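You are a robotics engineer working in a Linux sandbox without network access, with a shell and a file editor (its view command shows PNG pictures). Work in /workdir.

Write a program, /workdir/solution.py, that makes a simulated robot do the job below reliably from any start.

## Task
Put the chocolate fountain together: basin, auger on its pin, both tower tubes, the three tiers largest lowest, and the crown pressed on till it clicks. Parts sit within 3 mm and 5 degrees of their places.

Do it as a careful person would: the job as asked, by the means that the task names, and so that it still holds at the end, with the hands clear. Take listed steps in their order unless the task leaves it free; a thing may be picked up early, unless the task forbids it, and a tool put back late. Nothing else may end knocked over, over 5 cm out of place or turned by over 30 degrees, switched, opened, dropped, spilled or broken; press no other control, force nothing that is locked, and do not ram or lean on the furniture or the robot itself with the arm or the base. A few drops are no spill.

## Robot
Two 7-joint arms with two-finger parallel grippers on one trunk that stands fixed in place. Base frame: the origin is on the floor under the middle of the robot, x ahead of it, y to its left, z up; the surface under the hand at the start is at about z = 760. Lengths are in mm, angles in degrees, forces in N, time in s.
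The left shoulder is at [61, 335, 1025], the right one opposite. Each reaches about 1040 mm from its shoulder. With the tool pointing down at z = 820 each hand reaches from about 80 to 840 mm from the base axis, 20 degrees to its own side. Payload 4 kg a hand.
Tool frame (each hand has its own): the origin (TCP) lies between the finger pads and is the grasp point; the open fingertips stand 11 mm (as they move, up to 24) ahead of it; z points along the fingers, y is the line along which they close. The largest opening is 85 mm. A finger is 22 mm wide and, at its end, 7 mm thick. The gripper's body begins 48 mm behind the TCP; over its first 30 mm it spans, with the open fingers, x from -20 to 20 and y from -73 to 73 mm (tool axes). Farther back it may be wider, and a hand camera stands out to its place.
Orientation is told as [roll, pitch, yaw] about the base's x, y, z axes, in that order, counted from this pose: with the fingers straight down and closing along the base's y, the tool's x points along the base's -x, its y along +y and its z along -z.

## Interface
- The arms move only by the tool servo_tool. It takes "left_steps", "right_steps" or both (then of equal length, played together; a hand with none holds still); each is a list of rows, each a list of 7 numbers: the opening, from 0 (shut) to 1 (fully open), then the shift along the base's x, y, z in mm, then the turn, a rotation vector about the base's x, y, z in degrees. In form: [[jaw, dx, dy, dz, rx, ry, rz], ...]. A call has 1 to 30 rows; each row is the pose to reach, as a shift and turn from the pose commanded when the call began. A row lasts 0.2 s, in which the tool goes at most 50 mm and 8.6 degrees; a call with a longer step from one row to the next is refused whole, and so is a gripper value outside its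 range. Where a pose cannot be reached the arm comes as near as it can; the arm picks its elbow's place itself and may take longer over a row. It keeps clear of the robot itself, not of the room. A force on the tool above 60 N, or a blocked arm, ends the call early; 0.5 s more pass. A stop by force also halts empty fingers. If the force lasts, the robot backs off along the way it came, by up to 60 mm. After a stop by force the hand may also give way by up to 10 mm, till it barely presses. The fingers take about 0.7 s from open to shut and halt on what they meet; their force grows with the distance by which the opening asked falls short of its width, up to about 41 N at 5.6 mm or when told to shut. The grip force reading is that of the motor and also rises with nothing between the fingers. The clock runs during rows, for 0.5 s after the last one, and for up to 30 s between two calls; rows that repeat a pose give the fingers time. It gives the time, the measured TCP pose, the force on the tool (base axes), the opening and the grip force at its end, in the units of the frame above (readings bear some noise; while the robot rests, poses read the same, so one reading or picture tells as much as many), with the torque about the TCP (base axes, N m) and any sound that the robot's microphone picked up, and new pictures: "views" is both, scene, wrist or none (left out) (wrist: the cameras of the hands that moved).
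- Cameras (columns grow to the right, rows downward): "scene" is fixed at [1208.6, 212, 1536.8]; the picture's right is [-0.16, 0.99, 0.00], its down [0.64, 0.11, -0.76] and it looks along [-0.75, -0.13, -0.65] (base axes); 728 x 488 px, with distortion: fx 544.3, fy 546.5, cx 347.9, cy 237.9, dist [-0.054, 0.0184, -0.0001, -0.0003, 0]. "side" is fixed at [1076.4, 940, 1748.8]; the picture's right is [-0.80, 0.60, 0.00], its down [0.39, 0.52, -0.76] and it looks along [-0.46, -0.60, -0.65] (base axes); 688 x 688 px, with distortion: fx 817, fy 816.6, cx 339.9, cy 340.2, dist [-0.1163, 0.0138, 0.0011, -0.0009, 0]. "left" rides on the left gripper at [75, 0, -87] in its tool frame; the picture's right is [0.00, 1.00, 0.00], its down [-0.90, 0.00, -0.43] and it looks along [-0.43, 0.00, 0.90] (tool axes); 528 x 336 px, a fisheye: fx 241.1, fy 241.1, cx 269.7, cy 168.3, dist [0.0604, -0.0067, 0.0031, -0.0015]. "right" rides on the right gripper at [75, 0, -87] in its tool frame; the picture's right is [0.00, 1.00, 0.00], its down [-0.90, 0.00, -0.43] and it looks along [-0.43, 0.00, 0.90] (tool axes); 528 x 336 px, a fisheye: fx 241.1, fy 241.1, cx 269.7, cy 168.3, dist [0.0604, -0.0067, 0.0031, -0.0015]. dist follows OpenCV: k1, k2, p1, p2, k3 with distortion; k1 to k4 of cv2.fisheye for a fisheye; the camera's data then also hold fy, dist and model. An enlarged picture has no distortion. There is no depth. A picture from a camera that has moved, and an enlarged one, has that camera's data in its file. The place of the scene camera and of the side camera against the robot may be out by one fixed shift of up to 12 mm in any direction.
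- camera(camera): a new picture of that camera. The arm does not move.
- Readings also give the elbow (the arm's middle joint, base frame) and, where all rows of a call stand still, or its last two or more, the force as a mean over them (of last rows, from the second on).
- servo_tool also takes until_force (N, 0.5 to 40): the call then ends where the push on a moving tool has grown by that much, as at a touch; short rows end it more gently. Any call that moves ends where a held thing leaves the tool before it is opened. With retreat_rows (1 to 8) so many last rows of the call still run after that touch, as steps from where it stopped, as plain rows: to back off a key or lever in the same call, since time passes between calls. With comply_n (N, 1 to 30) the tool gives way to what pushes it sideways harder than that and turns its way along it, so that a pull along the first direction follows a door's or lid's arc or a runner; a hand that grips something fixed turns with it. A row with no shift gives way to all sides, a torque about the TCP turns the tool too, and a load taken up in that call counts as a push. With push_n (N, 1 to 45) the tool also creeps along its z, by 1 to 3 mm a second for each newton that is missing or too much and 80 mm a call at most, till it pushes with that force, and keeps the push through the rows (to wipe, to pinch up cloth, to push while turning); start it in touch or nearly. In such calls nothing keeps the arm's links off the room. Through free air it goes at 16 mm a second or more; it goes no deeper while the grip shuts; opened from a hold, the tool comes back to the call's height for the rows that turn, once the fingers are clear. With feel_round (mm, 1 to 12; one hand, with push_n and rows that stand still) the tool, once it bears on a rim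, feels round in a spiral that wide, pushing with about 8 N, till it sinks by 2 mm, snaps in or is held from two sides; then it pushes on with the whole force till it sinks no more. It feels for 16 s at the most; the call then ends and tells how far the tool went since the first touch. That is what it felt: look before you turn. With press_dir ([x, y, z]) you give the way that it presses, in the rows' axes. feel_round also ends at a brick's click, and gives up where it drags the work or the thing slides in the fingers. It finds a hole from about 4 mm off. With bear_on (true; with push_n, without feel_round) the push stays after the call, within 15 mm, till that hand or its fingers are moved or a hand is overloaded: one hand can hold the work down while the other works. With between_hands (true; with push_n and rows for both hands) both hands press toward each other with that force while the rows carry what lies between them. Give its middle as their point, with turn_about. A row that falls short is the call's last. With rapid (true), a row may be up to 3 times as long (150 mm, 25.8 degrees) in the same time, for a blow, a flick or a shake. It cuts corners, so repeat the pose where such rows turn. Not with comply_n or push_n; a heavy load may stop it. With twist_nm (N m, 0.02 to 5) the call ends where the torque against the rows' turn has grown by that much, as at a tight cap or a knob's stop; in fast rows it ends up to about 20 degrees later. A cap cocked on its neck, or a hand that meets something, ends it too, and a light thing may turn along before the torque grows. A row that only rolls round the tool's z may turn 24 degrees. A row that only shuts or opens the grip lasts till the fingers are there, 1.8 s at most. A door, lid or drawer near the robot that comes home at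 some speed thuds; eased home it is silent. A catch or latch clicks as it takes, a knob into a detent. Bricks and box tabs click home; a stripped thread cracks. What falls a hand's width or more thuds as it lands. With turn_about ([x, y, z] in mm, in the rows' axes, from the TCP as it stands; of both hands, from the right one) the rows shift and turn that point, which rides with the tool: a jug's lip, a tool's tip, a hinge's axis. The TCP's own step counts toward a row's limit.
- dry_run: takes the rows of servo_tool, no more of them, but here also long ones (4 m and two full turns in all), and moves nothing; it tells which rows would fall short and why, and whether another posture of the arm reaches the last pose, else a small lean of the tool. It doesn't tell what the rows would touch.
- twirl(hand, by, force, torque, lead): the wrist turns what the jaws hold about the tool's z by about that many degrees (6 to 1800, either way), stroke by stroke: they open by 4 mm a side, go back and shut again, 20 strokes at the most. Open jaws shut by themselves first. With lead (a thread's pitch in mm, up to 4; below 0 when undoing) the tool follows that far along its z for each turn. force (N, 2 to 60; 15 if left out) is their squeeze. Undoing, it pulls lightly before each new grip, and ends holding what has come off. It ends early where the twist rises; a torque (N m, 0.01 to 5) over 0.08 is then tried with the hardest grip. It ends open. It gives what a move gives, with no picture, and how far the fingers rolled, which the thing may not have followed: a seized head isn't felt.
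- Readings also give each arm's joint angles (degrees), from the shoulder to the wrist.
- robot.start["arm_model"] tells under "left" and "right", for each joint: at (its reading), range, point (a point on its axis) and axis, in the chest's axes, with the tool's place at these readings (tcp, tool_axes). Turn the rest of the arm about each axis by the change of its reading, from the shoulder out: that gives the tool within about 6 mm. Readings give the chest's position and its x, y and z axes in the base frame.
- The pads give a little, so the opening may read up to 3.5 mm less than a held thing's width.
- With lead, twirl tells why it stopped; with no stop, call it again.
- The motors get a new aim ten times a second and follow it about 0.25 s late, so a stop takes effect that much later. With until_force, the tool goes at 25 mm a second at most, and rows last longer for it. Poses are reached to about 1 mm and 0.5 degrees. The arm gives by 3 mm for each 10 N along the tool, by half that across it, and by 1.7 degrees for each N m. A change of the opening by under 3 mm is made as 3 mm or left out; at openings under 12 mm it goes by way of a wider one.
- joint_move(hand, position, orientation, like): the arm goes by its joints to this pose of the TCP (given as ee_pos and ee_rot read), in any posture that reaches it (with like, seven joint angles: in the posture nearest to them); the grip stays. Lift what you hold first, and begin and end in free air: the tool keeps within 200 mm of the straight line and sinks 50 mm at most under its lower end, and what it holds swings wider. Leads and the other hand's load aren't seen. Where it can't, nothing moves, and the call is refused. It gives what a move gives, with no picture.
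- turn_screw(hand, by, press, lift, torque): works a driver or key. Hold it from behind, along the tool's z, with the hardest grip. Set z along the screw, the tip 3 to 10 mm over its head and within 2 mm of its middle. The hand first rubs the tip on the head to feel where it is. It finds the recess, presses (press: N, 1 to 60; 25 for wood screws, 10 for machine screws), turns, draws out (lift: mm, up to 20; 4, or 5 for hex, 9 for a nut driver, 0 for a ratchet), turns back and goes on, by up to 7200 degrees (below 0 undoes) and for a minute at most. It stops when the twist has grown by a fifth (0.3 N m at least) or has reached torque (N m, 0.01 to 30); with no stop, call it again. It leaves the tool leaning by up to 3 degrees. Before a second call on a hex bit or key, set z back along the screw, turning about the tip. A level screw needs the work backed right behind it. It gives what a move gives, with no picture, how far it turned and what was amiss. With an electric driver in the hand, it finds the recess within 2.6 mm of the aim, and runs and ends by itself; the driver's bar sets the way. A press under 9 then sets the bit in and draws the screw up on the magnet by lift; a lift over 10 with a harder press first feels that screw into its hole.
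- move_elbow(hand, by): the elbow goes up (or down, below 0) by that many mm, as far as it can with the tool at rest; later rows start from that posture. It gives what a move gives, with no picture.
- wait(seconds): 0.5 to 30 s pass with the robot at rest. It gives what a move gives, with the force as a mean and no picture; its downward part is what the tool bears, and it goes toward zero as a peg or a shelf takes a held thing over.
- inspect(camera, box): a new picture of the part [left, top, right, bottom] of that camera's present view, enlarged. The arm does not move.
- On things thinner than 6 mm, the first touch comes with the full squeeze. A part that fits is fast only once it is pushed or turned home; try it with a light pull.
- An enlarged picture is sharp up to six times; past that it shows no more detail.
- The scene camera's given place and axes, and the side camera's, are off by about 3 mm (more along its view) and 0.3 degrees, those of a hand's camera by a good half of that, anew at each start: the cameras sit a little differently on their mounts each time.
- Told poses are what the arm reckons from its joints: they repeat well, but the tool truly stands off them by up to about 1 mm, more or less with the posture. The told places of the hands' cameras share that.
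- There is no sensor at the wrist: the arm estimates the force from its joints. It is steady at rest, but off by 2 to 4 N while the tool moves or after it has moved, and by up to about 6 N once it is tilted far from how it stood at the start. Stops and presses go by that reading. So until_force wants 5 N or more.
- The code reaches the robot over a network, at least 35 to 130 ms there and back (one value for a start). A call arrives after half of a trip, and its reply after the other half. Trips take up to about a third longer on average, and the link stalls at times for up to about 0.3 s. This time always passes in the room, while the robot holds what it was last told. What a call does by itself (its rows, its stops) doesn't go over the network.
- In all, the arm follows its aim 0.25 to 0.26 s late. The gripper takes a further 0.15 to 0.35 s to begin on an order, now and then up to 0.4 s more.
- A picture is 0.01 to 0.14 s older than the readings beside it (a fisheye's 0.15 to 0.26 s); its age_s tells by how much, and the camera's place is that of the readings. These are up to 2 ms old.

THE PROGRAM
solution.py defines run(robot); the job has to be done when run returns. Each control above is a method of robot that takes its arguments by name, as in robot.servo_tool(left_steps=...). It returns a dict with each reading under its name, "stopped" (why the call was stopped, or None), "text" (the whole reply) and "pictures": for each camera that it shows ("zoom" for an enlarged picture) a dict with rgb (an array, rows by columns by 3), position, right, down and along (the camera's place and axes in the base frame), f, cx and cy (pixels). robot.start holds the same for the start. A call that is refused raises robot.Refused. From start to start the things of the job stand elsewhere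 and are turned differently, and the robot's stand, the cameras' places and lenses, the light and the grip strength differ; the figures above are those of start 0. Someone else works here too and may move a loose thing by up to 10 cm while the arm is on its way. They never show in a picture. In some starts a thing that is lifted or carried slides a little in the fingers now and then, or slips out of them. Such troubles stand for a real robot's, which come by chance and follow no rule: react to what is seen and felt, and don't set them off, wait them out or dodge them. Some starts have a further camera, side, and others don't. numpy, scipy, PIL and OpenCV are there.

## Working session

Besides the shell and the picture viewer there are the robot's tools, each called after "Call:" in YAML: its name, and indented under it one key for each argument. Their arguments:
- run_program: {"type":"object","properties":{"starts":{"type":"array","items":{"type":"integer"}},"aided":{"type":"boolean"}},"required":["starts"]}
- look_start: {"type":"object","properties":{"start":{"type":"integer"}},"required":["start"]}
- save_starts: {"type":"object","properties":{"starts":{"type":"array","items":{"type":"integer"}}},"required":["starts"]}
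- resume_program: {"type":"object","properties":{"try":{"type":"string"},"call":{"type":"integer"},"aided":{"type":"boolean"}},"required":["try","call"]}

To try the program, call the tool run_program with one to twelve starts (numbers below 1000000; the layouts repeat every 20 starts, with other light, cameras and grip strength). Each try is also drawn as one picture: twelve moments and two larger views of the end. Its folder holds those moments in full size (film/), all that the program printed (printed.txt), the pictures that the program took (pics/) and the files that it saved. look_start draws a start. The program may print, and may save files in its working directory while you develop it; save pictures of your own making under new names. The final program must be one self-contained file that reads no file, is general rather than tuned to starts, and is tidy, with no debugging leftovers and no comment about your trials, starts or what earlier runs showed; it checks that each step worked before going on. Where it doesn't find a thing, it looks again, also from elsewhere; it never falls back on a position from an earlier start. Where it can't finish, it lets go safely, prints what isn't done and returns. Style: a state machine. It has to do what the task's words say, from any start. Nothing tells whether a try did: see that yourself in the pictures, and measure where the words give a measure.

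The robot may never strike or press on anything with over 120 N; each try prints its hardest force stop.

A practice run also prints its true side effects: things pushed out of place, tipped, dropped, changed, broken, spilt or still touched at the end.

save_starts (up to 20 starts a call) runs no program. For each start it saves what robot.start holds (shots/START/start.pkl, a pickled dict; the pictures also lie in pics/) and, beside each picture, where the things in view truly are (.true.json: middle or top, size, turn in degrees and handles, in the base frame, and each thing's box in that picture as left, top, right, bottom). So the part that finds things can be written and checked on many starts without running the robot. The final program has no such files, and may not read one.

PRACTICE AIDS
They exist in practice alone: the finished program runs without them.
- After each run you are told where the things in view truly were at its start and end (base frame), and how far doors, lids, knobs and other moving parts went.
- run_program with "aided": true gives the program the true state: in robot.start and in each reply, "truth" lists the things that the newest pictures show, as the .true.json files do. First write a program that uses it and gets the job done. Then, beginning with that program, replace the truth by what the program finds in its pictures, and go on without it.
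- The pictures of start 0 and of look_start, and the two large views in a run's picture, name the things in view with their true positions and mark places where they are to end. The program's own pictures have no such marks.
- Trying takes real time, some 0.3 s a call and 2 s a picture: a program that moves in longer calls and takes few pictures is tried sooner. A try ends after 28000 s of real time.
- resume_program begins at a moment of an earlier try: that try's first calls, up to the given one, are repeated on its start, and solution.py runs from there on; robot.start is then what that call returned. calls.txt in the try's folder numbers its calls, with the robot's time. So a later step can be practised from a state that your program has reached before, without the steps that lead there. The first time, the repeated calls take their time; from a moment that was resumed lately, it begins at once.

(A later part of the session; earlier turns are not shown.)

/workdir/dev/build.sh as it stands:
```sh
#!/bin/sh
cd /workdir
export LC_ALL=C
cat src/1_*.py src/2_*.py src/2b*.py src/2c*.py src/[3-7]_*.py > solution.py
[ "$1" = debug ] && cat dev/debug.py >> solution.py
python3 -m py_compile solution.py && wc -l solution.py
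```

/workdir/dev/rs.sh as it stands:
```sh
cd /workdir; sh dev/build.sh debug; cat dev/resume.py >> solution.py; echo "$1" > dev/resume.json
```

```bash
cd /workdir; grep -v "   measure " runs/040_start141/log.txt | cut -c1-200
```

```text
survey wide tube t=0.0 #0
   find_base fountain ba m=0.80 mid=[504.51  20.8  827.69] tilt=0.0 moved=[ 0.51 -1.2  -0.31]
   measure_fallen wide tower  m=0.36 mid=[ 548.63 -234.45  789.54] tilt=106.2 moved=[-4.59  8.94 -4.65]
   measure_fallen wide tower  m=0.19 mid=[ 553.35 -238.79  773.67] tilt=106.3 moved=[  4.72  -4.34 -15.87]
   measure_fallen wide tower  m=0.35 mid=[ 559.7  -224.18  784.94] tilt=100.0 moved=[ 6.48 19.21 -9.24]
   measure_fallen wide tower  m=0.21 mid=[ 558.75 -222.82  779.78] tilt=100.2 moved=[-0.96  1.36 -5.16]
   measure_fallen wide tower  m=0.33 mid=[ 560.93 -256.49  784.95] tilt=78.3 moved=[  7.71 -13.1   -9.23]
   measure_fallen wide tower  m=0.20 mid=[ 566.8  -248.94  815.62] tilt=78.3 moved=[ 5.87  7.55 30.67]
   measure_fallen wide tower  m=0.35 mid=[ 550.56 -233.08  789.62] tilt=107.4 moved=[-9.44 -3.08 -4.56]
   measure_fallen wide tower  m=0.16 mid=[ 553.6  -237.45  775.15] tilt=107.5 moved=[  3.03  -4.37 -14.47]
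   measure_fallen wide tower  m=0.38 mid=[ 560.26 -241.88  783.47] tilt=86.5 moved=[  0.26 -11.88 -10.71]
   measure_fallen wide tower  m=0.18 mid=[ 555.63 -241.32  770.25] tilt=86.4 moved=[ -4.63   0.56 -13.22]
   measure_fallen wide tower  m=0.34 mid=[ 559.49 -237.22  784.56] tilt=77.6 moved=[-0.51 -7.22 -9.62]
   measure_fallen wide tower  m=0.19 mid=[ 565.4  -230.91  813.48] tilt=77.8 moved=[ 5.9   6.31 28.92]
   measure_fallen wide tower  m=0.12 mid=[469.82  44.53 837.43] tilt=96.1 moved=[17.82 14.53 -9.75]
   measure_fallen wide tower  m=0.10 mid=[471.08  44.   833.42] tilt=96.4 moved=[ 1.26 -0.53 -4.01]
   measure_fallen wide tower  m=0.24 mid=[469.18  35.16 847.32] tilt=65.1 moved=[17.18  5.16  0.14]
   measure_fallen wide tower  m=0.12 mid=[468.96  35.92 846.29] tilt=65.1 moved=[-0.21  0.76 -1.03]
   measure_fallen wide tower  m=0.23 mid=[465.81  17.03 847.07] tilt=64.8 moved=[ 13.81 -12.97  -0.11]
   measure_fallen wide tower  m=0.13 mid=[465.72  16.02 846.13] tilt=64.8 moved=[-0.08 -1.01 -0.94]
   measure_fallen wide tower  m=0.38 mid=[619.71 -55.68 782.5 ] tilt=86.8 moved=[ -4.29  -5.68 -11.68]
   measure_fallen wide tower  m=0.45 mid=[619.63 -56.18 782.47] tilt=85.1 moved=[-0.08 -0.49 -0.04]
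   measure_fallen wide tower  m=0.53 mid=[619.54 -56.45 783.27] tilt=85.0 moved=[ -4.46  -6.45 -10.91]
   measure_fallen wide tower  m=0.47 mid=[619.58 -56.24 782.76] tilt=85.1 moved=[ 0.04  0.21 -0.51]
approach wide tube t=1015.7 #105
   plan right (76, 38, 90, 0, 8, 0, 90) 85.0 ASIDE [437.14 250.   782.93] [ 18.  61. -25.  59.  28.  68. -43.] [ 49.  72. -31.  34.  34.  77.  23.] 15 41
   still_there wide tower  m=0.45 mid=[619.26 -56.25 782.32] tilt=85.1 moved=[-0.32 -0.01  0.22]
   still_there wide tower  m=0.52 mid=[619.69 -55.92 782.59] tilt=85.1 moved=[0.43 0.33 0.27]
   still_there wide tower  m=0.53 mid=[619.77 -55.58 782.98] tilt=85.1 moved=[0.08 0.34 0.38]
   #128 servo_tool [474.5, 249.4, 788.9] F [1.2, -0.5, 2.9] w 75.5 ['stopped in row 6 (right hand): touch']
survey wide tube t=1091.5 #132
   find_base fountain ba m=0.79 mid=[504.35  20.57 827.58] tilt=0.0 moved=[ 0.35  0.57 -0.42]
   measure_fallen wide tower  m=0.55 mid=[474.81 250.66 782.56] tilt=85.5 moved=[  0.16  -0.07 -11.62]
   measure_fallen wide tower  m=0.49 mid=[474.96 250.71 781.77] tilt=85.3 moved=[ 0.15  0.05 -0.79]
   measure_fallen wide tower  m=0.43 mid=[474.51 248.5  782.64] tilt=86.2 moved=[ -0.15  -2.23 -11.54]
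   measure_fallen wide tower  m=0.49 mid=[474.96 250.7  781.73] tilt=85.3 moved=[ 0.45  2.2  -0.91]
   measure_fallen wide tower  m=0.60 mid=[475.13 250.82 782.28] tilt=85.4 moved=[  0.47   0.09 -11.9 ]
   measure_fallen wide tower  m=0.49 mid=[474.97 250.71 781.78] tilt=85.3 moved=[-0.16 -0.12 -0.5 ]
approach wide tube t=1266.0 #210
   plan left (38, 66, -75, 0, 12, 0, 0) 60.0  [-16.  52. -43.  92.  34.  61. 142.] [ 50.  58. -25. 120. 109.  93.  12.] 0 18
   still_there wide tower  m=0.55 mid=[475.4  250.24 782.31] tilt=85.3 moved=[ 0.44 -0.46  0.16]
   still_there wide tower  m=0.55 mid=[475.28 249.63 782.08] tilt=85.3 moved=[-0.12 -0.62 -0.24]
   still_there wide tower  m=0.65 mid=[475.11 249.4  782.25] tilt=85.3 moved=[-0.17 -0.23  0.17]
   sight_tower fountain ba m=0.68 mid=[504.11  21.   827.34] tilt=0.0 moved=[-0.24  0.43 -0.66]
   check_grip wide tower  m=0.62 mid=[ 505.01   20.29 1028.35] tilt=2.6 moved=[ 0.57  0.02 -0.85]
   check_grip wide tower  m=0.62 mid=[ 504.93   20.28 1028.33] tilt=2.6 moved=[-11.1   -1.32  -3.65]
   #240 servo_tool [493.6, 18.7, 884.1] F [-2.0, -0.1, -1.9] w 37.1 ['stopped in row 22 (left hand): touch']
   lowered 0.0 [ 54.1  53.8 -19.  120.  106.4  85.   12.2]
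   verify wide tower  m=0.60 mid=[505.82  20.69 852.27] tilt=0.1 moved=[1.47 0.11 1.27]
Not done: narrow tube, large tier, medium tier, small tier, crown
calls 250 cpu 290 MB 393
```

```bash
cd /workdir; sh dev/rs.sh '{"try":"036_start129","built":2,"order":["wide tube"],"tries":6}'
```

```text
1821 solution.py
```

Call:
resume_program:
  try: "036_start129"
  call: 235

```text
start 129: the program ran to its end; ended at 957 s after 231 calls; force stops 0; side effects: none; picture: runs/041_start129/film.png
truly, at the start (base frame, mm): fountain basin middle [481.0, 186.0, 778.0], turned -157.0 degrees; auger middle [520.0, -180.0, 842.0], turned -90.0 degrees; wide tower tube middle [520.0, -240.0, 810.0], turned -90.0 degrees; large fountain tier middle [434.0, 479.0, 779.0], turned 13.0 degrees; narrow tower tube middle [580.0, -361.0, 804.0], turned -33.0 degrees; medium fountain tier middle [411.0, -183.0, 780.0], turned 86.0 degrees; small fountain tier middle [393.0, -328.0, 777.0], turned -104.0 degrees; fountain crown middle [424.0, -485.0, 771.0], turned 107.0 degrees; spray bottle trigger middle [679.0, -458.0, 985.0], turned to -0.0 degrees (shut 0.0, open 20.0); spray bottle middle [660.0, -490.0, 895.0], turned -120.0 degrees; chocolate fountain base middle [455.0, -30.0, 802.0], turned -90.0 degrees; turntable plate middle [712.0, 120.0, 871.0], turned to -0.0 degrees (shut 0.0, open 360.0); drying stand middle [520.0, -240.0, 773.0], turned -90.0 degrees; cake turntable middle [712.0, 120.0, 807.0], turned 90.0 degrees; clear tape roll middle [660.0, -250.0, 772.0], turned 110.0 degrees; brown tape roll middle [645.0, -120.0, 772.0], turned 110.0 degrees
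truly, at the end (base frame, mm): fountain basin middle [455.0, -29.0, 828.0], turned 171.0 degrees; auger middle [455.0, -30.0, 896.0], turned -89.0 degrees; wide tower tube middle [454.0, -29.0, 851.0], turned -77.0 degrees; large fountain tier middle [434.0, 479.0, 779.0], turned 13.0 degrees; narrow tower tube middle [580.0, -361.0, 804.0], turned -33.0 degrees; medium fountain tier middle [410.0, -189.0, 780.0], turned 88.0 degrees; small fountain tier middle [393.0, -328.0, 777.0], turned -104.0 degrees; fountain crown middle [424.0, -485.0, 771.0], turned 107.0 degrees; chocolate fountain base middle [455.0, -30.0, 802.0], turned -90.0 degrees; turntable plate middle [712.0, 120.0, 871.0], turned to -0.0 degrees (shut 0.0, open 360.0); drying stand middle [520.0, -240.0, 773.0], turned -90.0 degrees; brown tape roll middle [645.0, -120.0, 772.0], turned 110.0 degrees; tape hub middle [665.0, 385.0, 781.0], turned 120.0 degrees; cake turntable middle [712.0, 120.0, 807.0], turned 90.0 degrees; clear tape roll middle [660.0, -250.0, 772.0], turned 110.0 degrees
truly, parts that move: spray bottle trigger turns from 0 (shut) to 20 (open) degrees: -0 at the start, -0 to -0 on the way, -0 at the end; turntable plate turns from 0 (shut) to 360 (open) degrees: -0 at the start, -0 to -0 on the way, -0 at the end
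Not done: narrow tube, large tier, medium tier, small tier, crown
calls 228 cpu 138 MB 347
```

```bash
cd /workdir; grep -v "   measure" runs/041_start129/log.txt | cut -c1-200
```

```text
survey wide tube t=0.0 #0
   find_base fountain ba m=0.81 mid=[454.87 -29.26 827.54] tilt=0.0 moved=[ 0.87  0.74 -0.46]
approach wide tube t=647.9 #83
   plan right (76, 38, 90, 0, 8, 0, 90) 85.0 ASIDE [ 512.86 -400.    782.93] [   5.   38.  -18.  115.  -10.   27. -104.] [-20.  40. -16. 105.  16.  43. -96.] 27 42
   still_there wide tower  m=0.52 mid=[ 423.22 -127.43  782.16] tilt=85.4 moved=[ 0.2   0.36 -0.09]
   still_there wide tower  m=0.62 mid=[ 423.22 -128.2   782.51] tilt=85.4 moved=[-0.01 -0.77  0.35]
   still_there wide tower  m=0.58 mid=[ 422.96 -128.69  782.86] tilt=85.4 moved=[-0.26 -0.49  0.35]
   #105 servo_tool [475.3, -399.1, 794.0] F [0.1, 1.3, -0.1] w 75.6 ['stopped in row 6 (right hand): touch']
survey wide tube t=714.1 #109
   find_base fountain ba m=0.83 mid=[454.67 -29.01 827.86] tilt=0.0 moved=[ 0.67  0.99 -0.14]
approach wide tube t=869.0 #188
   plan right (38, 66, 75, 0, 12, 0, 0) 60.0  [-34.  35. -34. 126.  56.  22. 131.] [-20.  72. -44.  84. -29.  68. 128.] 0 19
   still_there wide tower  m=0.56 mid=[ 476.9  -385.39  782.57] tilt=85.5 moved=[-0.23  0.03  0.28]
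   still_there wide tower  m=0.66 mid=[ 476.41 -385.47  782.68] tilt=85.5 moved=[-0.49 -0.08  0.11]
   still_there wide tower  m=0.76 mid=[ 476.3  -385.4   782.82] tilt=85.5 moved=[-0.11  0.07  0.14]
   sight_tower fountain ba m=0.69 mid=[454.94 -30.04 827.85] tilt=0.0 moved=[ 0.27 -1.03 -0.15]
   check_grip wide tower  m=0.64 mid=[ 453.9   -29.25 1025.62] tilt=6.3 moved=[ 0.14 -0.36 -3.71]
   check_grip wide tower  m=0.65 mid=[ 453.81  -29.03 1025.4 ] tilt=6.4 moved=[-5.47  9.98 -6.29]
   #218 servo_tool [457.6, -35.0, 887.2] F [1.0, 2.5, 0.4] w 36.7 ['stopped in row 22 (right hand): touch']
   lowered 0.4 [-26.7  77.5 -64.3  86.   -4.1  59.6 106.5]
   verify wide tower  m=0.75 mid=[453.62 -28.42 852.4 ] tilt=0.1 moved=[-1.05  0.59  1.4 ]
Not done: narrow tube, large tier, medium tier, small tier, crown
calls 228 cpu 138 MB 347
```

```bash
cd /workdir; sh dev/rs.sh '{"try":"039_start141","built":2,"order":["wide tube"],"tries":4}'; printf "\n\nobject.__setattr__(PARTS[2], 'spare_grips', PARTS[2].spare_grips[:-1])\n" >> solution.py; python -m py_compile solution.py
```

```text
1821 solution.py
```

Call:
resume_program:
  try: "039_start141"
  call: 326

```text
start 141: the program ran to its end; ended at 1051 s after 140 calls; force stops 0; side effects: none; picture: runs/042_start141/film.png
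truly, at the start (base frame, mm): fountain basin middle [505.0, 246.0, 778.0], turned 161.0 degrees; auger middle [558.0, -128.0, 842.0], turned -86.0 degrees; wide tower tube middle [540.0, -230.0, 810.0], turned 61.0 degrees; large fountain tier middle [476.0, 472.0, 779.0], turned -66.0 degrees; narrow tower tube middle [595.0, -323.0, 804.0], turned -159.0 degrees; medium fountain tier middle [454.0, -127.0, 780.0], turned -89.0 degrees; small fountain tier middle [437.0, -251.0, 777.0], turned 144.0 degrees; fountain crown middle [463.0, -429.0, 771.0], turned 31.0 degrees; chocolate fountain base middle [505.0, 20.0, 802.0], turned -90.0 degrees; drying stand middle [562.0, -188.0, 773.0], turned -86.0 degrees; spray bottle trigger middle [728.0, -408.0, 985.0], turned to -0.0 degrees (shut 0.0, open 20.0); turntable plate middle [762.0, 170.0, 871.0], turned to -0.0 degrees (shut 0.0, open 360.0)
truly, at the end (base frame, mm): fountain basin middle [505.0, 21.0, 828.0], turned 176.0 degrees; auger middle [505.0, 20.0, 896.0], turned -90.0 degrees; wide tower tube middle [504.0, 21.0, 851.0], turned 12.0 degrees; large fountain tier middle [476.0, 472.0, 779.0], turned -66.0 degrees; narrow tower tube middle [595.0, -323.0, 804.0], turned -159.0 degrees; medium fountain tier middle [454.0, -127.0, 780.0], turned -89.0 degrees; small fountain tier middle [437.0, -251.0, 777.0], turned 144.0 degrees; fountain crown middle [463.0, -429.0, 771.0], turned 31.0 degrees; chocolate fountain base middle [505.0, 20.0, 802.0], turned -90.0 degrees; turntable plate middle [762.0, 170.0, 871.0], turned to -0.0 degrees (shut 0.0, open 360.0); brown tape roll middle [696.0, -69.0, 772.0], turned 110.0 degrees; drying stand middle [562.0, -187.0, 773.0], turned -86.0 degrees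; cake turntable middle [762.0, 170.0, 807.0], turned 90.0 degrees; tape hub middle [715.0, 435.0, 781.0], turned 120.0 degrees
truly, parts that move: spray bottle trigger turns from 0 (shut) to 20 (open) degrees: -0 at the start, -0 to -0 on the way, -0 at the end; turntable plate turns from 0 (shut) to 360 (open) degrees: -0 at the start, -0 to -0 on the way, -0 at the end
Not done: narrow tube, large tier, medium tier, small tier, crown
calls 137 cpu 154 MB 388
```

```bash
cd /workdir; d=$(ls -d runs/*_start141 | tail -1); echo $d; grep -v "   measure" $d/log.txt | cut -c1-200; sh dev/build.sh
```

```text
runs/042_start141
survey wide tube t=0.0 #0
   find_base fountain ba m=0.79 mid=[504.33  20.56 828.03] tilt=0.0 moved=[ 0.33 -1.44  0.03]
   search_tower wide tower  m=0.11 mid=[506.58  24.18 851.06] tilt=1.5 moved=[2.25 3.61 0.06]
approach wide tube t=953.7 #96
   plan right (38, 67, -60, 0, 10, 0, 0) 60.0  [ -8.  58. -36.  78.   8.  44.  73.] [ 46.  47. -28. 114. 102.  74.  29.] 76 87
   still_there wide tower  m=0.49 mid=[619.75 -55.87 782.37] tilt=85.1 moved=[ 0.47 -0.08  0.16]
   still_there wide tower  m=0.52 mid=[619.63 -56.   782.75] tilt=85.1 moved=[-0.12 -0.13  0.38]
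   #106 servo_tool [620.8, -92.2, 805.6] F [-1.2, 1.7, 1.6] w 59.8 ['stopped in row 5 (right hand): touch']
   still_there wide tower  m=0.49 mid=[619.47 -55.97 782.93] tilt=85.1 moved=[-0.17  0.04  0.18]
   sight_tower fountain ba m=0.72 mid=[504.    21.24 827.02] tilt=0.0 moved=[-0.33  0.68 -0.98]
   check_grip wide tower  m=0.61 mid=[ 504.74   19.97 1029.47] tilt=1.4 moved=[ 0.77 -0.43  0.31]
   check_grip wide tower  m=0.61 mid=[ 504.76   19.97 1029.47] tilt=1.4 moved=[-11.84   0.31  -6.64]
   #127 servo_tool [481.8, 22.1, 890.2] F [0.5, -0.5, 8.2] w 37.1 ['stopped in row 22 (right hand): touch']
   lowered 0.5 [ 54.3  45.3 -19.2 115.5 100.   69.5  25.8]
   verify wide tower  m=0.70 mid=[503.56  21.01 852.33] tilt=0.2 moved=[-0.77  0.45  1.33]
Not done: narrow tube, large tier, medium tier, small tier, crown
calls 137 cpu 154 MB 388
1745 solution.py
```

```bash
cd /workdir; sh dev/build.sh; cp -r src dev/src_043; grep -n -i -E "open\(|pickle|truth|debug|_Spy|practice|resume|start [0-9]" solution.py; awk 'length>120' solution.py | wc -l; head -30 solution.py; tail -4 solution.py; md5sum solution.py
```

```text
1745 solution.py
0
"""Puts the chocolate fountain together, part by part, with the two hand cameras as its eyes.

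Lengths are in mm, angles in degrees and forces in N. A part's own frame has its origin in
the middle of its foot and its z along its axis.
"""
from contextlib import suppress
from dataclasses import dataclass
from functools import cache, cached_property

import cv2
import numpy as np
from scipy import ndimage
from scipy.optimize import least_squares
from scipy.spatial.transform import Rotation

UP = np.array([0.0, 0.0, 1.0])
FINGERS_DOWN = np.diag([-1.0, 1.0, -1.0])
TABLE = 760.0
STAND = 12.0                    # thickness of the drying stand that parts may be on
SIDE = {'left': 1, 'right': -1}


# ---------------------------------------------------------------------------- geometry

def rotation(vector):
    return Rotation.from_rotvec(vector, degrees=True).as_matrix()


def rotation_vector(matrix):
    return Rotation.from_matrix(matrix).as_rotvec(degrees=True)


def run(robot):
    Job(robot).run()
05dc8e7eb459eb72d181a165e78d1636  solution.py
```

Call:
run_program:
  starts: [145,146,147,148,149,150,151,152,153,154]

```text
start 145: the program ran to its end; ended at 795 s after 458 calls; force stops 0; side effects: none; picture: runs/043_start145/film.png
truly, at the start (base frame, mm): fountain basin middle [368.0, 248.0, 778.0], turned -65.0 degrees; auger middle [474.0, -147.0, 842.0], turned -89.0 degrees; wide tower tube middle [506.0, -348.0, 798.0], turned -60.0 degrees; large fountain tier middle [434.0, 459.0, 779.0], turned 169.0 degrees; narrow tower tube middle [381.0, -257.0, 804.0], turned -52.0 degrees; medium fountain tier middle [310.0, -158.0, 780.0], turned -163.0 degrees; small fountain tier middle [383.0, -439.0, 777.0], turned 88.0 degrees; fountain crown middle [358.0, -342.0, 771.0], turned -91.0 degrees; spray bottle trigger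 middle [628.0, -408.0, 985.0], turned to -0.0 degrees (shut 0.0, open 20.0); spray bottle middle [610.0, -440.0, 895.0], turned -120.0 degrees; drying stand middle [475.0, -207.0, 773.0], turned -89.0 degrees; chocolate fountain base middle [405.0, 20.0, 802.0], turned -90.0 degrees; clear tape roll middle [610.0, -200.0, 772.0], turned 110.0 degrees; turntable plate middle [662.0, 170.0, 871.0], turned to -0.0 degrees (shut 0.0, open 360.0); brown tape roll middle [595.0, -70.0, 772.0], turned 110.0 degrees; sponge middle [750.0, -350.0, 776.0]
truly, at the end (base frame, mm): fountain basin middle [405.0, 20.0, 828.0], turned -49.0 degrees; auger middle [404.0, 20.0, 896.0], turned -91.0 degrees; wide tower tube middle [405.0, 20.0, 851.0], turned 0.0 degrees; large fountain tier middle [405.0, 21.0, 866.0], turned 153.0 degrees; narrow tower tube middle [405.0, 20.0, 919.0], turned -66.0 degrees; medium fountain tier middle [405.0, 20.0, 906.0], turned -178.0 degrees; small fountain tier middle [405.0, 20.0, 933.0], turned 88.0 degrees; fountain crown middle [405.0, 20.0, 963.0], turned -120.0 degrees; spray bottle trigger middle [628.0, -408.0, 985.0], turned to -0.0 degrees (shut 0.0, open 20.0); spray bottle middle [610.0, -440.0, 895.0], turned -120.0 degrees; bucket lid middle [456.0, 953.0, 1038.0], turned 90.0 degrees
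truly, parts that move: spray bottle trigger turns from 0 (shut) to 20 (open) degrees: -0 at the start, -0 to -0 on the way, -0 at the end; turntable plate turns from 0 (shut) to 360 (open) degrees: -0 at the start, -0 to -0 on the way, -0 at the end
The fountain is together.

start 146: the program ran to its end; ended at 855 s after 471 calls; force stops 0; side effects: none; picture: runs/043_start146/film.png
truly, at the start (base frame, mm): fountain basin middle [468.0, 212.0, 778.0], turned -179.0 degrees; auger middle [476.0, -154.0, 842.0], turned -94.0 degrees; wide tower tube middle [471.0, -214.0, 810.0], turned -94.0 degrees; large fountain tier middle [428.0, 404.0, 779.0], turned -102.0 degrees; narrow tower tube middle [481.0, -297.0, 816.0], turned -58.0 degrees; medium fountain tier middle [360.0, -130.0, 780.0], turned -90.0 degrees; small fountain tier middle [349.0, -244.0, 777.0], turned -121.0 degrees; fountain crown middle [423.0, -382.0, 771.0], turned 91.0 degrees; spray bottle trigger middle [628.0, -408.0, 985.0], turned to -0.0 degrees (shut 0.0, open 20.0); chocolate fountain base middle [405.0, 20.0, 802.0], turned -90.0 degrees; turntable plate middle [662.0, 170.0, 871.0], turned to -0.0 degrees (shut 0.0, open 360.0); spray bottle middle [610.0, -440.0, 895.0], turned -120.0 degrees; cake turntable middle [662.0, 170.0, 807.0], turned 90.0 degrees; drying stand middle [471.0, -214.0, 773.0], turned -94.0 degrees; brown tape roll middle [595.0, -70.0, 772.0], turned 110.0 degrees; clear tape roll middle [610.0, -200.0, 772.0], turned 110.0 degrees
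truly, at the end (base frame, mm): fountain basin middle [406.0, 21.0, 828.0], turned 166.0 degrees; auger middle [405.0, 20.0, 896.0], turned -88.0 degrees; wide tower tube middle [406.0, 20.0, 851.0], turned -10.0 degrees; large fountain tier middle [405.0, 19.0, 866.0], turned -93.0 degrees; narrow tower tube middle [406.0, 20.0, 919.0], turned 32.0 degrees; medium fountain tier middle [405.0, 19.0, 906.0], turned -91.0 degrees; small fountain tier middle [405.0, 19.0, 933.0], turned -151.0 degrees; fountain crown middle [406.0, 20.0, 963.0], turned -179.0 degrees; spray bottle trigger middle [628.0, -408.0, 985.0], turned to -0.0 degrees (shut 0.0, open 20.0); spray bottle middle [610.0, -440.0, 895.0], turned -120.0 degrees
truly, parts that move: spray bottle trigger turns from 0 (shut) to 20 (open) degrees: -0 at the start, -0 to -0 on the way, -0 at the end; turntable plate turns from 0 (shut) to 360 (open) degrees: -0 at the start, -0 to -0 on the way, -0 at the end
The fountain is together.

start 147: the program ran to its end; ended at 3746 s after 1053 calls; force stops 0; side effects: none; picture: runs/043_start147/film.png
truly, at the start (base frame, mm): fountain basin middle [487.0, 268.0, 778.0], turned -74.0 degrees; auger middle [520.0, -80.0, 842.0], turned -90.0 degrees; wide tower tube middle [481.0, -334.0, 798.0], turned 103.0 degrees; large fountain tier middle [462.0, 544.0, 779.0], turned 86.0 degrees; narrow tower tube middle [544.0, -268.0, 804.0], turned 105.0 degrees; medium fountain tier middle [419.0, -83.0, 780.0], turned -88.0 degrees; small fountain tier middle [434.0, -187.0, 777.0], turned -91.0 degrees; fountain crown middle [400.0, -299.0, 771.0], turned 16.0 degrees; chocolate fountain base middle [455.0, 70.0, 802.0],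 turned -90.0 degrees; turntable plate middle [712.0, 220.0, 871.0], turned to -0.0 degrees (shut 0.0, open 360.0); spray bottle trigger middle [678.0, -358.0, 985.0], turned to -0.0 degrees (shut 0.0, open 20.0); brown tape roll middle [645.0, -20.0, 772.0], turned 110.0 degrees; cake turntable middle [712.0, 220.0, 807.0], turned 90.0 degrees; drying stand middle [520.0, -140.0, 773.0], turned -90.0 degrees; clear tape roll middle [660.0, -150.0, 772.0], turned 110.0 degrees; spray bottle middle [660.0, -390.0, 895.0], turned -120.0 degrees
truly, at the end (base frame, mm): fountain basin middle [455.0, 70.0, 828.0], turned -103.0 degrees; auger middle [551.0, 42.0, 771.0], turned -54.0 degrees; wide tower tube middle [481.0, -334.0, 798.0], turned 103.0 degrees; large fountain tier middle [462.0, 544.0, 779.0], turned 86.0 degrees; narrow tower tube middle [544.0, -268.0, 804.0], turned 105.0 degrees; medium fountain tier middle [419.0, -83.0, 780.0], turned -88.0 degrees; small fountain tier middle [434.0, -187.0, 777.0], turned -91.0 degrees; fountain crown middle [400.0, -299.0, 771.0], turned 16.0 degrees
truly, parts that move: turntable plate turns from 0 (shut) to 360 (open) degrees: -0 at the start, -0 to -0 on the way, -0 at the end; spray bottle trigger turns from 0 (shut) to 20 (open) degrees: -0 at the start, -0 to -0 on the way, -0 at the end
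auger: stopped in row 1 (right hand): the held thing left the tool; the commanded pose is now the measured one
auger: it is nowhere to be seen
auger: it is nowhere to be seen
auger: it is nowhere to be seen
auger: it is nowhere to be seen
auger: it is nowhere to be seen
auger: it is nowhere to be seen
Not done: auger, wide tube, narrow tube, large tier, medium tier, small tier, crown

start 148: the program ran to its end; ended at 982 s after 543 calls; force stops 0; side effects: none; picture: runs/043_start148/film.png
truly, at the start (base frame, mm): fountain basin middle [361.0, 305.0, 778.0], turned -12.0 degrees; auger middle [416.0, -72.0, 842.0], turned -95.0 degrees; wide tower tube middle [411.0, -132.0, 810.0], turned -95.0 degrees; large fountain tier middle [320.0, 512.0, 779.0], turned 64.0 degrees; narrow tower tube middle [268.0, -380.0, 804.0], turned 70.0 degrees; medium fountain tier middle [299.0, -95.0, 780.0], turned -93.0 degrees; small fountain tier middle [305.0, -195.0, 777.0], turned -90.0 degrees; fountain crown middle [381.0, -331.0, 771.0], turned 91.0 degrees; spray bottle trigger middle [578.0, -358.0, 985.0], turned to -0.0 degrees (shut 0.0, open 20.0); spray bottle middle [560.0, -390.0, 895.0], turned -120.0 degrees; turntable plate middle [612.0, 220.0, 871.0], turned to -0.0 degrees (shut 0.0, open 360.0); chocolate fountain base middle [355.0, 70.0, 802.0], turned -90.0 degrees; brown tape roll middle [545.0, -20.0, 772.0], turned 110.0 degrees; cake turntable middle [612.0, 220.0, 807.0], turned 90.0 degrees; drying stand middle [411.0, -132.0, 773.0], turned -95.0 degrees; clear tape roll middle [560.0, -150.0, 772.0], turned 110.0 degrees
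truly, at the end (base frame, mm): fountain basin middle [355.0, 71.0, 828.0], turned -52.0 degrees; auger middle [354.0, 71.0, 896.0], turned -91.0 degrees; wide tower tube middle [355.0, 71.0, 851.0], turned -90.0 degrees; large fountain tier middle [356.0, 71.0, 866.0], turned 54.0 degrees; narrow tower tube middle [355.0, 70.0, 919.0], turned 56.0 degrees; medium fountain tier middle [355.0, 71.0, 906.0], turned -93.0 degrees; small fountain tier middle [356.0, 71.0, 933.0], turned -120.0 degrees; fountain crown middle [355.0, 70.0, 963.0], turned 165.0 degrees; spray bottle trigger middle [578.0, -358.0, 985.0], turned to -0.0 degrees (shut 0.0, open 20.0); spray bottle middle [560.0, -390.0, 895.0], turned -120.0 degrees; tape hub middle [565.0, 485.0, 781.0], turned 120.0 degrees; sprinkles pouch middle [623.0, 587.0, 835.0], turned 128.0 degrees
truly, parts that move: spray bottle trigger turns from 0 (shut) to 20 (open) degrees: -0 at the start, -0 to -0 on the way, -0 at the end; turntable plate turns from 0 (shut) to 360 (open) degrees: -0 at the start, -0 to -0 on the way, -0 at the end
wide tube: stopped in row 3 (right hand): the held thing left the tool; the commanded pose is now the measured one
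The fountain is together.

start 149: the program ran to its end; ended at 1590 s after 770 calls; force stops 0; side effects: none; picture: runs/043_start149/film.png
truly, at the start (base frame, mm): fountain basin middle [481.0, 186.0, 778.0], turned -157.0 degrees; auger middle [520.0, -180.0, 842.0], turned -90.0 degrees; wide tower tube middle [520.0, -240.0, 810.0], turned -90.0 degrees; large fountain tier middle [434.0, 479.0, 779.0], turned 13.0 degrees; narrow tower tube middle [580.0, -361.0, 804.0], turned -33.0 degrees; medium fountain tier middle [411.0, -183.0, 780.0], turned 86.0 degrees; small fountain tier middle [393.0, -328.0, 777.0], turned -104.0 degrees; fountain crown middle [424.0, -485.0, 771.0], turned 107.0 degrees; spray bottle trigger middle [679.0, -458.0, 985.0], turned to -0.0 degrees (shut 0.0, open 20.0); spray bottle middle [660.0, -490.0, 895.0], turned -120.0 degrees; chocolate fountain base middle [455.0, -30.0, 802.0], turned -90.0 degrees; drying stand middle [520.0, -240.0, 773.0], turned -90.0 degrees; clear tape roll middle [660.0, -250.0, 772.0], turned 110.0 degrees; sponge middle [800.0, -400.0, 776.0]; turntable plate middle [712.0, 120.0, 871.0], turned to -0.0 degrees (shut 0.0, open 360.0); brown tape roll middle [645.0, -120.0, 772.0], turned 110.0 degrees
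truly, at the end (base frame, mm): fountain basin middle [455.0, -30.0, 828.0], turned 172.0 degrees; auger middle [455.0, -30.0, 896.0], turned -91.0 degrees; wide tower tube middle [455.0, -31.0, 851.0], turned -44.0 degrees; large fountain tier middle [455.0, -32.0, 866.0], turned 15.0 degrees; narrow tower tube middle [455.0, -31.0, 919.0], turned 27.0 degrees; medium fountain tier middle [455.0, -30.0, 906.0], turned 83.0 degrees; small fountain tier middle [455.0, -30.0, 933.0], turned -119.0 degrees; fountain crown middle [455.0, -31.0, 963.0], turned -165.0 degrees; bucket lid middle [506.0, 903.0, 1038.0], turned 90.0 degrees; spray bottle trigger middle [679.0, -458.0, 985.0], turned to -0.0 degrees (shut 0.0, open 20.0)
truly, parts that move: spray bottle trigger turns from 0 (shut) to 20 (open) degrees: -0 at the start, -0 to -0 on the way, -0 at the end; turntable plate turns from 0 (shut) to 360 (open) degrees: -0 at the start, -0 to -0 on the way, -0 at the end
wide tube: stopped in row 6 (right hand): the held thing left the tool; the commanded pose is now the measured one
large tier: stopped in row 1 (left hand): the held thing left the tool; the commanded pose is now the measured one
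The fountain is together.

start 150: the program ran to its end; ended at 781 s after 463 calls; force stops 0; side effects: none; picture: runs/043_start150/film.png
truly, at the start (base frame, mm): fountain basin middle [478.0, 162.0, 778.0], turned -170.0 degrees; auger middle [552.0, -176.0, 842.0], turned -90.0 degrees; wide tower tube middle [537.0, -400.0, 798.0], turned -140.0 degrees; large fountain tier middle [563.0, 366.0, 779.0], turned 151.0 degrees; narrow tower tube middle [660.0, -343.0, 777.0], turned -109.0 degrees; medium fountain tier middle [438.0, -182.0, 780.0], turned -93.0 degrees; small fountain tier middle [436.0, -313.0, 777.0], turned -93.0 degrees; fountain crown middle [458.0, -489.0, 771.0], turned -111.0 degrees; spray bottle trigger middle [729.0, -458.0, 985.0], turned to -0.0 degrees (shut 0.0, open 20.0); chocolate fountain base middle [505.0, -30.0, 802.0], turned -90.0 degrees; spray bottle middle [710.0, -490.0, 895.0], turned -120.0 degrees; turntable plate middle [762.0, 120.0, 871.0], turned to -0.0 degrees (shut 0.0, open 360.0); drying stand middle [553.0, -236.0, 773.0], turned -90.0 degrees
truly, at the end (base frame, mm): fountain basin middle [506.0, -30.0, 828.0], turned -155.0 degrees; auger middle [505.0, -30.0, 896.0], turned -90.0 degrees; wide tower tube middle [505.0, -29.0, 851.0], turned -111.0 degrees; large fountain tier middle [505.0, -29.0, 866.0], turned 121.0 degrees; narrow tower tube middle [505.0, -29.0, 919.0], turned -120.0 degrees; medium fountain tier middle [505.0, -30.0, 906.0], turned -108.0 degrees; small fountain tier middle [506.0, -29.0, 933.0], turned -47.0 degrees; fountain crown middle [505.0, -29.0, 963.0], turned -34.0 degrees; pink tape roll middle [182.0, 826.0, 752.0], turned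 0.0 degrees
truly, parts that move: spray bottle trigger turns from 0 (shut) to 20 (open) degrees: -0 at the start, -0 to -0 on the way, -0 at the end; turntable plate turns from 0 (shut) to 360 (open) degrees: -0 at the start, -0 to -0 on the way, -0 at the end
The fountain is together.

start 151: the program ran to its end; ended at 1062 s after 547 calls; force stops 0; side effects: none; picture: runs/043_start151/film.png
truly, at the start (base frame, mm): fountain basin middle [578.0, 325.0, 778.0], turned -97.0 degrees; auger middle [618.0, -49.0, 842.0], turned -91.0 degrees; wide tower tube middle [617.0, -109.0, 810.0], turned -91.0 degrees; large fountain tier middle [574.0, 530.0, 779.0], turned 103.0 degrees; narrow tower tube middle [616.0, -169.0, 816.0], turned -91.0 degrees; medium fountain tier middle [602.0, -352.0, 780.0], turned -161.0 degrees; small fountain tier middle [531.0, -197.0, 777.0], turned -93.0 degrees; fountain crown middle [479.0, -312.0, 771.0], turned 49.0 degrees; chocolate fountain base middle [555.0, 70.0, 802.0], turned -90.0 degrees; spray bottle trigger middle [778.0, -358.0, 985.0], turned to -0.0 degrees (shut 0.0, open 20.0); drying stand middle [617.0, -109.0, 773.0], turned -91.0 degrees; turntable plate middle [812.0, 220.0, 871.0], turned to -0.0 degrees (shut 0.0, open 360.0); spray bottle middle [760.0, -390.0, 895.0], turned -120.0 degrees; cake turntable middle [812.0, 220.0, 807.0], turned 90.0 degrees; clear tape roll middle [760.0, -150.0, 772.0], turned 110.0 degrees; tape hub middle [765.0, 485.0, 781.0], turned 120.0 degrees
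truly, at the end (base frame, mm): fountain basin middle [555.0, 70.0, 828.0], turned -142.0 degrees; auger middle [555.0, 70.0, 896.0], turned -89.0 degrees; wide tower tube middle [555.0, 71.0, 851.0], turned -24.0 degrees; large fountain tier middle [555.0, 70.0, 866.0], turned 86.0 degrees; narrow tower tube middle [555.0, 70.0, 919.0], turned -46.0 degrees; medium fountain tier middle [555.0, 70.0, 906.0], turned -161.0 degrees; small fountain tier middle [555.0, 70.0, 933.0], turned -63.0 degrees; fountain crown middle [555.0, 70.0, 963.0], turned 6.0 degrees
truly, parts that move: spray bottle trigger turns from 0 (shut) to 20 (open) degrees: -0 at the start, -0 to -0 on the way, -0 at the end; turntable plate turns from 0 (shut) to 360 (open) degrees: -0 at the start, -0 to -0 on the way, -0 at the end
large tier: it is no longer where it was
The fountain is together.

start 152: the program ran to its end; ended at 825 s after 464 calls; force stops 0; side effects: none; picture: runs/043_start152/film.png
truly, at the start (base frame, mm): fountain basin middle [476.0, 295.0, 778.0], turned -4.0 degrees; auger middle [578.0, -73.0, 842.0], turned -94.0 degrees; wide tower tube middle [574.0, -132.0, 810.0], turned -94.0 degrees; large fountain tier middle [547.0, 500.0, 779.0], turned 28.0 degrees; narrow tower tube middle [518.0, -270.0, 804.0], turned 138.0 degrees; medium fountain tier middle [476.0, -72.0, 780.0], turned -90.0 degrees; small fountain tier middle [438.0, -184.0, 777.0], turned -70.0 degrees; fountain crown middle [416.0, -367.0, 771.0], turned -83.0 degrees; spray bottle trigger middle [728.0, -358.0, 985.0], turned to -0.0 degrees (shut 0.0, open 20.0); chocolate fountain base middle [505.0, 70.0, 802.0], turned -90.0 degrees; spray bottle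 middle [710.0, -390.0, 895.0], turned -120.0 degrees; drying stand middle [574.0, -132.0, 773.0], turned -94.0 degrees; turntable plate middle [762.0, 220.0, 871.0], turned to -0.0 degrees (shut 0.0, open 360.0); clear tape roll middle [710.0, -150.0, 772.0], turned 110.0 degrees
truly, at the end (base frame, mm): fountain basin middle [504.0, 71.0, 828.0], turned -49.0 degrees; auger middle [505.0, 70.0, 896.0], turned -90.0 degrees; wide tower tube middle [505.0, 71.0, 851.0], turned -79.0 degrees; large fountain tier middle [505.0, 71.0, 866.0], turned 14.0 degrees; narrow tower tube middle [506.0, 71.0, 919.0], turned 123.0 degrees; medium fountain tier middle [506.0, 70.0, 906.0], turned -16.0 degrees; small fountain tier middle [506.0, 71.0, 933.0], turned -27.0 degrees; fountain crown middle [506.0, 71.0, 963.0], turned -54.0 degrees
truly, parts that move: spray bottle trigger turns from 0 (shut) to 20 (open) degrees: -0 at the start, -0 to -0 on the way, -0 at the end; turntable plate turns from 0 (shut) to 360 (open) degrees: -0 at the start, -0 to -0 on the way, -0 at the end
The fountain is together.

start 153: the program ran to its end; ended at 801 s after 463 calls; force stops 0; side effects: none; picture: runs/043_start153/film.png
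truly, at the start (base frame, mm): fountain basin middle [469.0, 332.0, 778.0], turned -79.0 degrees; auger middle [527.0, -75.0, 842.0], turned -97.0 degrees; wide tower tube middle [498.0, -313.0, 798.0], turned 47.0 degrees; large fountain tier middle [444.0, 542.0, 779.0], turned -10.0 degrees; narrow tower tube middle [417.0, -383.0, 804.0], turned 1.0 degrees; medium fountain tier middle [413.0, -81.0, 780.0], turned -88.0 degrees; small fountain tier middle [383.0, -190.0, 777.0], turned -1.0 degrees; fountain crown middle [401.0, -313.0, 771.0], turned 179.0 degrees; spray bottle trigger middle [678.0, -358.0, 985.0], turned to -0.0 degrees (shut 0.0, open 20.0); chocolate fountain base middle [455.0, 70.0, 802.0], turned -90.0 degrees; spray bottle middle [660.0, -390.0, 895.0], turned -120.0 degrees; drying stand middle [519.0, -135.0, 773.0], turned -97.0 degrees; turntable plate middle [712.0, 220.0, 871.0], turned to -0.0 degrees (shut 0.0, open 360.0); clear tape roll middle [660.0, -150.0, 772.0], turned 110.0 degrees; brown tape roll middle [645.0, -20.0, 772.0], turned 110.0 degrees; cake turntable middle [712.0, 220.0, 807.0], turned 90.0 degrees
truly, at the end (base frame, mm): fountain basin middle [455.0, 70.0, 828.0], turned -139.0 degrees; auger middle [455.0, 70.0, 896.0], turned -91.0 degrees; wide tower tube middle [455.0, 71.0, 851.0], turned 123.0 degrees; large fountain tier middle [456.0, 71.0, 866.0], turned -40.0 degrees; narrow tower tube middle [455.0, 70.0, 919.0], turned 105.0 degrees; medium fountain tier middle [455.0, 71.0, 906.0], turned -89.0 degrees; small fountain tier middle [456.0, 70.0, 933.0], turned -2.0 degrees; fountain crown middle [455.0, 70.0, 963.0], turned 165.0 degrees
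truly, parts that move: spray bottle trigger turns from 0 (shut) to 20 (open) degrees: -0 at the start, -0 to -0 on the way, -0 at the end; turntable plate turns from 0 (shut) to 360 (open) degrees: -0 at the start, -0 to -0 on the way, -0 at the end
The fountain is together.

start 154: the program ran to its end; ended at 863 s after 486 calls; force stops 0; side effects: none; picture: runs/043_start154/film.png
truly, at the start (base frame, mm): fountain basin middle [525.0, 182.0, 778.0], turned -77.0 degrees; auger middle [550.0, -269.0, 842.0], turned -85.0 degrees; wide tower tube middle [620.0, -35.0, 798.0], turned 80.0 degrees; large fountain tier middle [517.0, 417.0, 779.0], turned 78.0 degrees; narrow tower tube middle [424.0, -512.0, 804.0], turned 106.0 degrees; medium fountain tier middle [427.0, -221.0, 780.0], turned -89.0 degrees; small fountain tier middle [466.0, -336.0, 777.0], turned -89.0 degrees; fountain crown middle [537.0, -519.0, 771.0], turned 8.0 degrees; spray bottle trigger middle [729.0, -508.0, 985.0], turned to -0.0 degrees (shut 0.0, open 20.0); spray bottle middle [710.0, -540.0, 895.0], turned -120.0 degrees; drying stand middle [556.0, -328.0, 773.0], turned -85.0 degrees; chocolate fountain base middle [505.0, -80.0, 802.0], turned -90.0 degrees; clear tape roll middle [710.0, -300.0, 772.0], turned 110.0 degrees
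truly, at the end (base frame, mm): fountain basin middle [505.0, -80.0, 828.0], turned -92.0 degrees; auger middle [505.0, -80.0, 896.0], turned -89.0 degrees; wide tower tube middle [505.0, -79.0, 851.0], turned 64.0 degrees; large fountain tier middle [505.0, -80.0, 866.0], turned 3.0 degrees; narrow tower tube middle [505.0, -79.0, 919.0], turned -149.0 degrees; medium fountain tier middle [505.0, -79.0, 906.0], turned -89.0 degrees; small fountain tier middle [505.0, -79.0, 933.0], turned -104.0 degrees; fountain crown middle [505.0, -79.0, 963.0], turned 99.0 degrees; bucket lid middle [556.0, 853.0, 1038.0], turned 90.0 degrees; pink tape roll middle [182.0, 776.0, 752.0], turned 0.0 degrees; pink tape roll middle [66.0, 706.0, 752.0], turned 0.0 degrees
truly, parts that move: spray bottle trigger turns from 0 (shut) to 20 (open) degrees: -0 at the start, -0 to -0 on the way, -0 at the end; turntable plate turns from 0 (shut) to 360 (open) degrees: -0 at the start, -0.2 to -0 on the way, -0.2 at the end
The fountain is together.
```

```bash
cd /workdir; cp solution.py dev/final_043.py; ls runs/043_start147 runs/043_start147/film; ls runs/043_start147/pics | wc -l; ls runs/043_start147/pics | grep png | sort -n | sed -n '40,125p' | tr '\n' ' '; sed -n '184,205p' runs/043_start147/calls.txt | tr '\n' ';'; f=$(ls runs/043_start147/pics/*zoom.json | head -1); cat $f; f=$(ls runs/043_start147/pics/*right.json | tail -1); cat $f
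```

```text
runs/043_start147:
calls.txt
film
film.png
pics
printed.txt
solution.py

runs/043_start147/film:
00_0s.png
01_82s.png
02_168s.png
03_279s.png
04_450s.png
05_775s.png
06_1258s.png
07_1562s.png
08_1967s.png
09_2483s.png
10_3096s.png
11_3746s.png
616
163_zoom.png 168_zoom.png 171_zoom.png 176_zoom.png 189_zoom.png 191_zoom.png 193_zoom.png 205_zoom.png 211_zoom.png 214_zoom.png 219_zoom.png 234_left.png 238_left.png 241_left.png 244_left.png 247_left.png 250_left.png 254_left.png 259_right.png 263_right.png 266_right.png 269_right.png 272_right.png 275_right.png 278_right.png 283_zoom.png 287_zoom.png 290_zoom.png 295_zoom.png 299_zoom.png 302_zoom.png 305_zoom.png 308_zoom.png 313_zoom.png 317_zoom.png 320_zoom.png 324_zoom.png 327_zoom.png 331_zoom.png 334_zoom.png 339_zoom.png 342_zoom.png 345_zoom.png 348_zoom.png 352_zoom.png 355_zoom.png 358_zoom.png 361_zoom.png 365_zoom.png 368_zoom.png 371_zoom.png 377_left.png 380_left.png 383_left.png 386_left.png 389_left.png 392_left.png 395_left.png 401_right.png 404_right.png 407_right.png 410_right.png 413_right.png 416_right.png 419_right.png 423_zoom.png 428_zoom.png 431_zoom.png 434_zoom.png 437_zoom.png 440_zoom.png 444_zoom.png 448_zoom.png 451_zoom.png 456_zoom.png 460_zoom.png 464_zoom.png 467_zoom.png 470_zoom.png 474_zoom.png 477_zoom.png 480_zoom.png 483_zoom.png 488_zoom.png 491_zoom.png 494_zoom.png 184 380.4 s wait;185 380.4 s inspect;186 382.4 s servo_tool;187 383.1 s servo_tool;188 385.5 s servo_tool;189 386.6 s wait;190 386.6 s inspect;191 388.4 s servo_tool;192 389.8 s servo_tool;193 390.9 s servo_tool;194 391.1 s dry_run;195 392.1 s servo_tool;196 393.2 s wait;197 394.7 s servo_tool;198 395.9 s servo_tool;199 396.8 s servo_tool;200 402.3 s joint_move;201 403.3 s servo_tool;202 409.2 s joint_move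;203 410.3 s wait;204 410.3 s camera;205 427.2 s joint_move;{"position": [455.0, 201.4, 1165.7], "right": [1.0, 0.0007, -0.0007], "down": [0.001, -0.9044, 0.4267], "along": [-0.0003, -0.4267, -0.9044], "f": 1102.5, "cx": 267.2, "cy": 401.5, "age_s": 0.226}{"position": [635.2, -449.8, 1172.9], "right": [0.0046, -1.0, -0.0042], "down": [-0.9034, -0.006, 0.4286], "along": [-0.4287, 0.0018, -0.9035], "f": 241.1, "cx": 269.7, "cy": 168.3, "fy": 241.1, "dist": [0.0604, -0.0067, 0.0031, -0.0015], "model": "fisheye", "age_s": 0.229}
```

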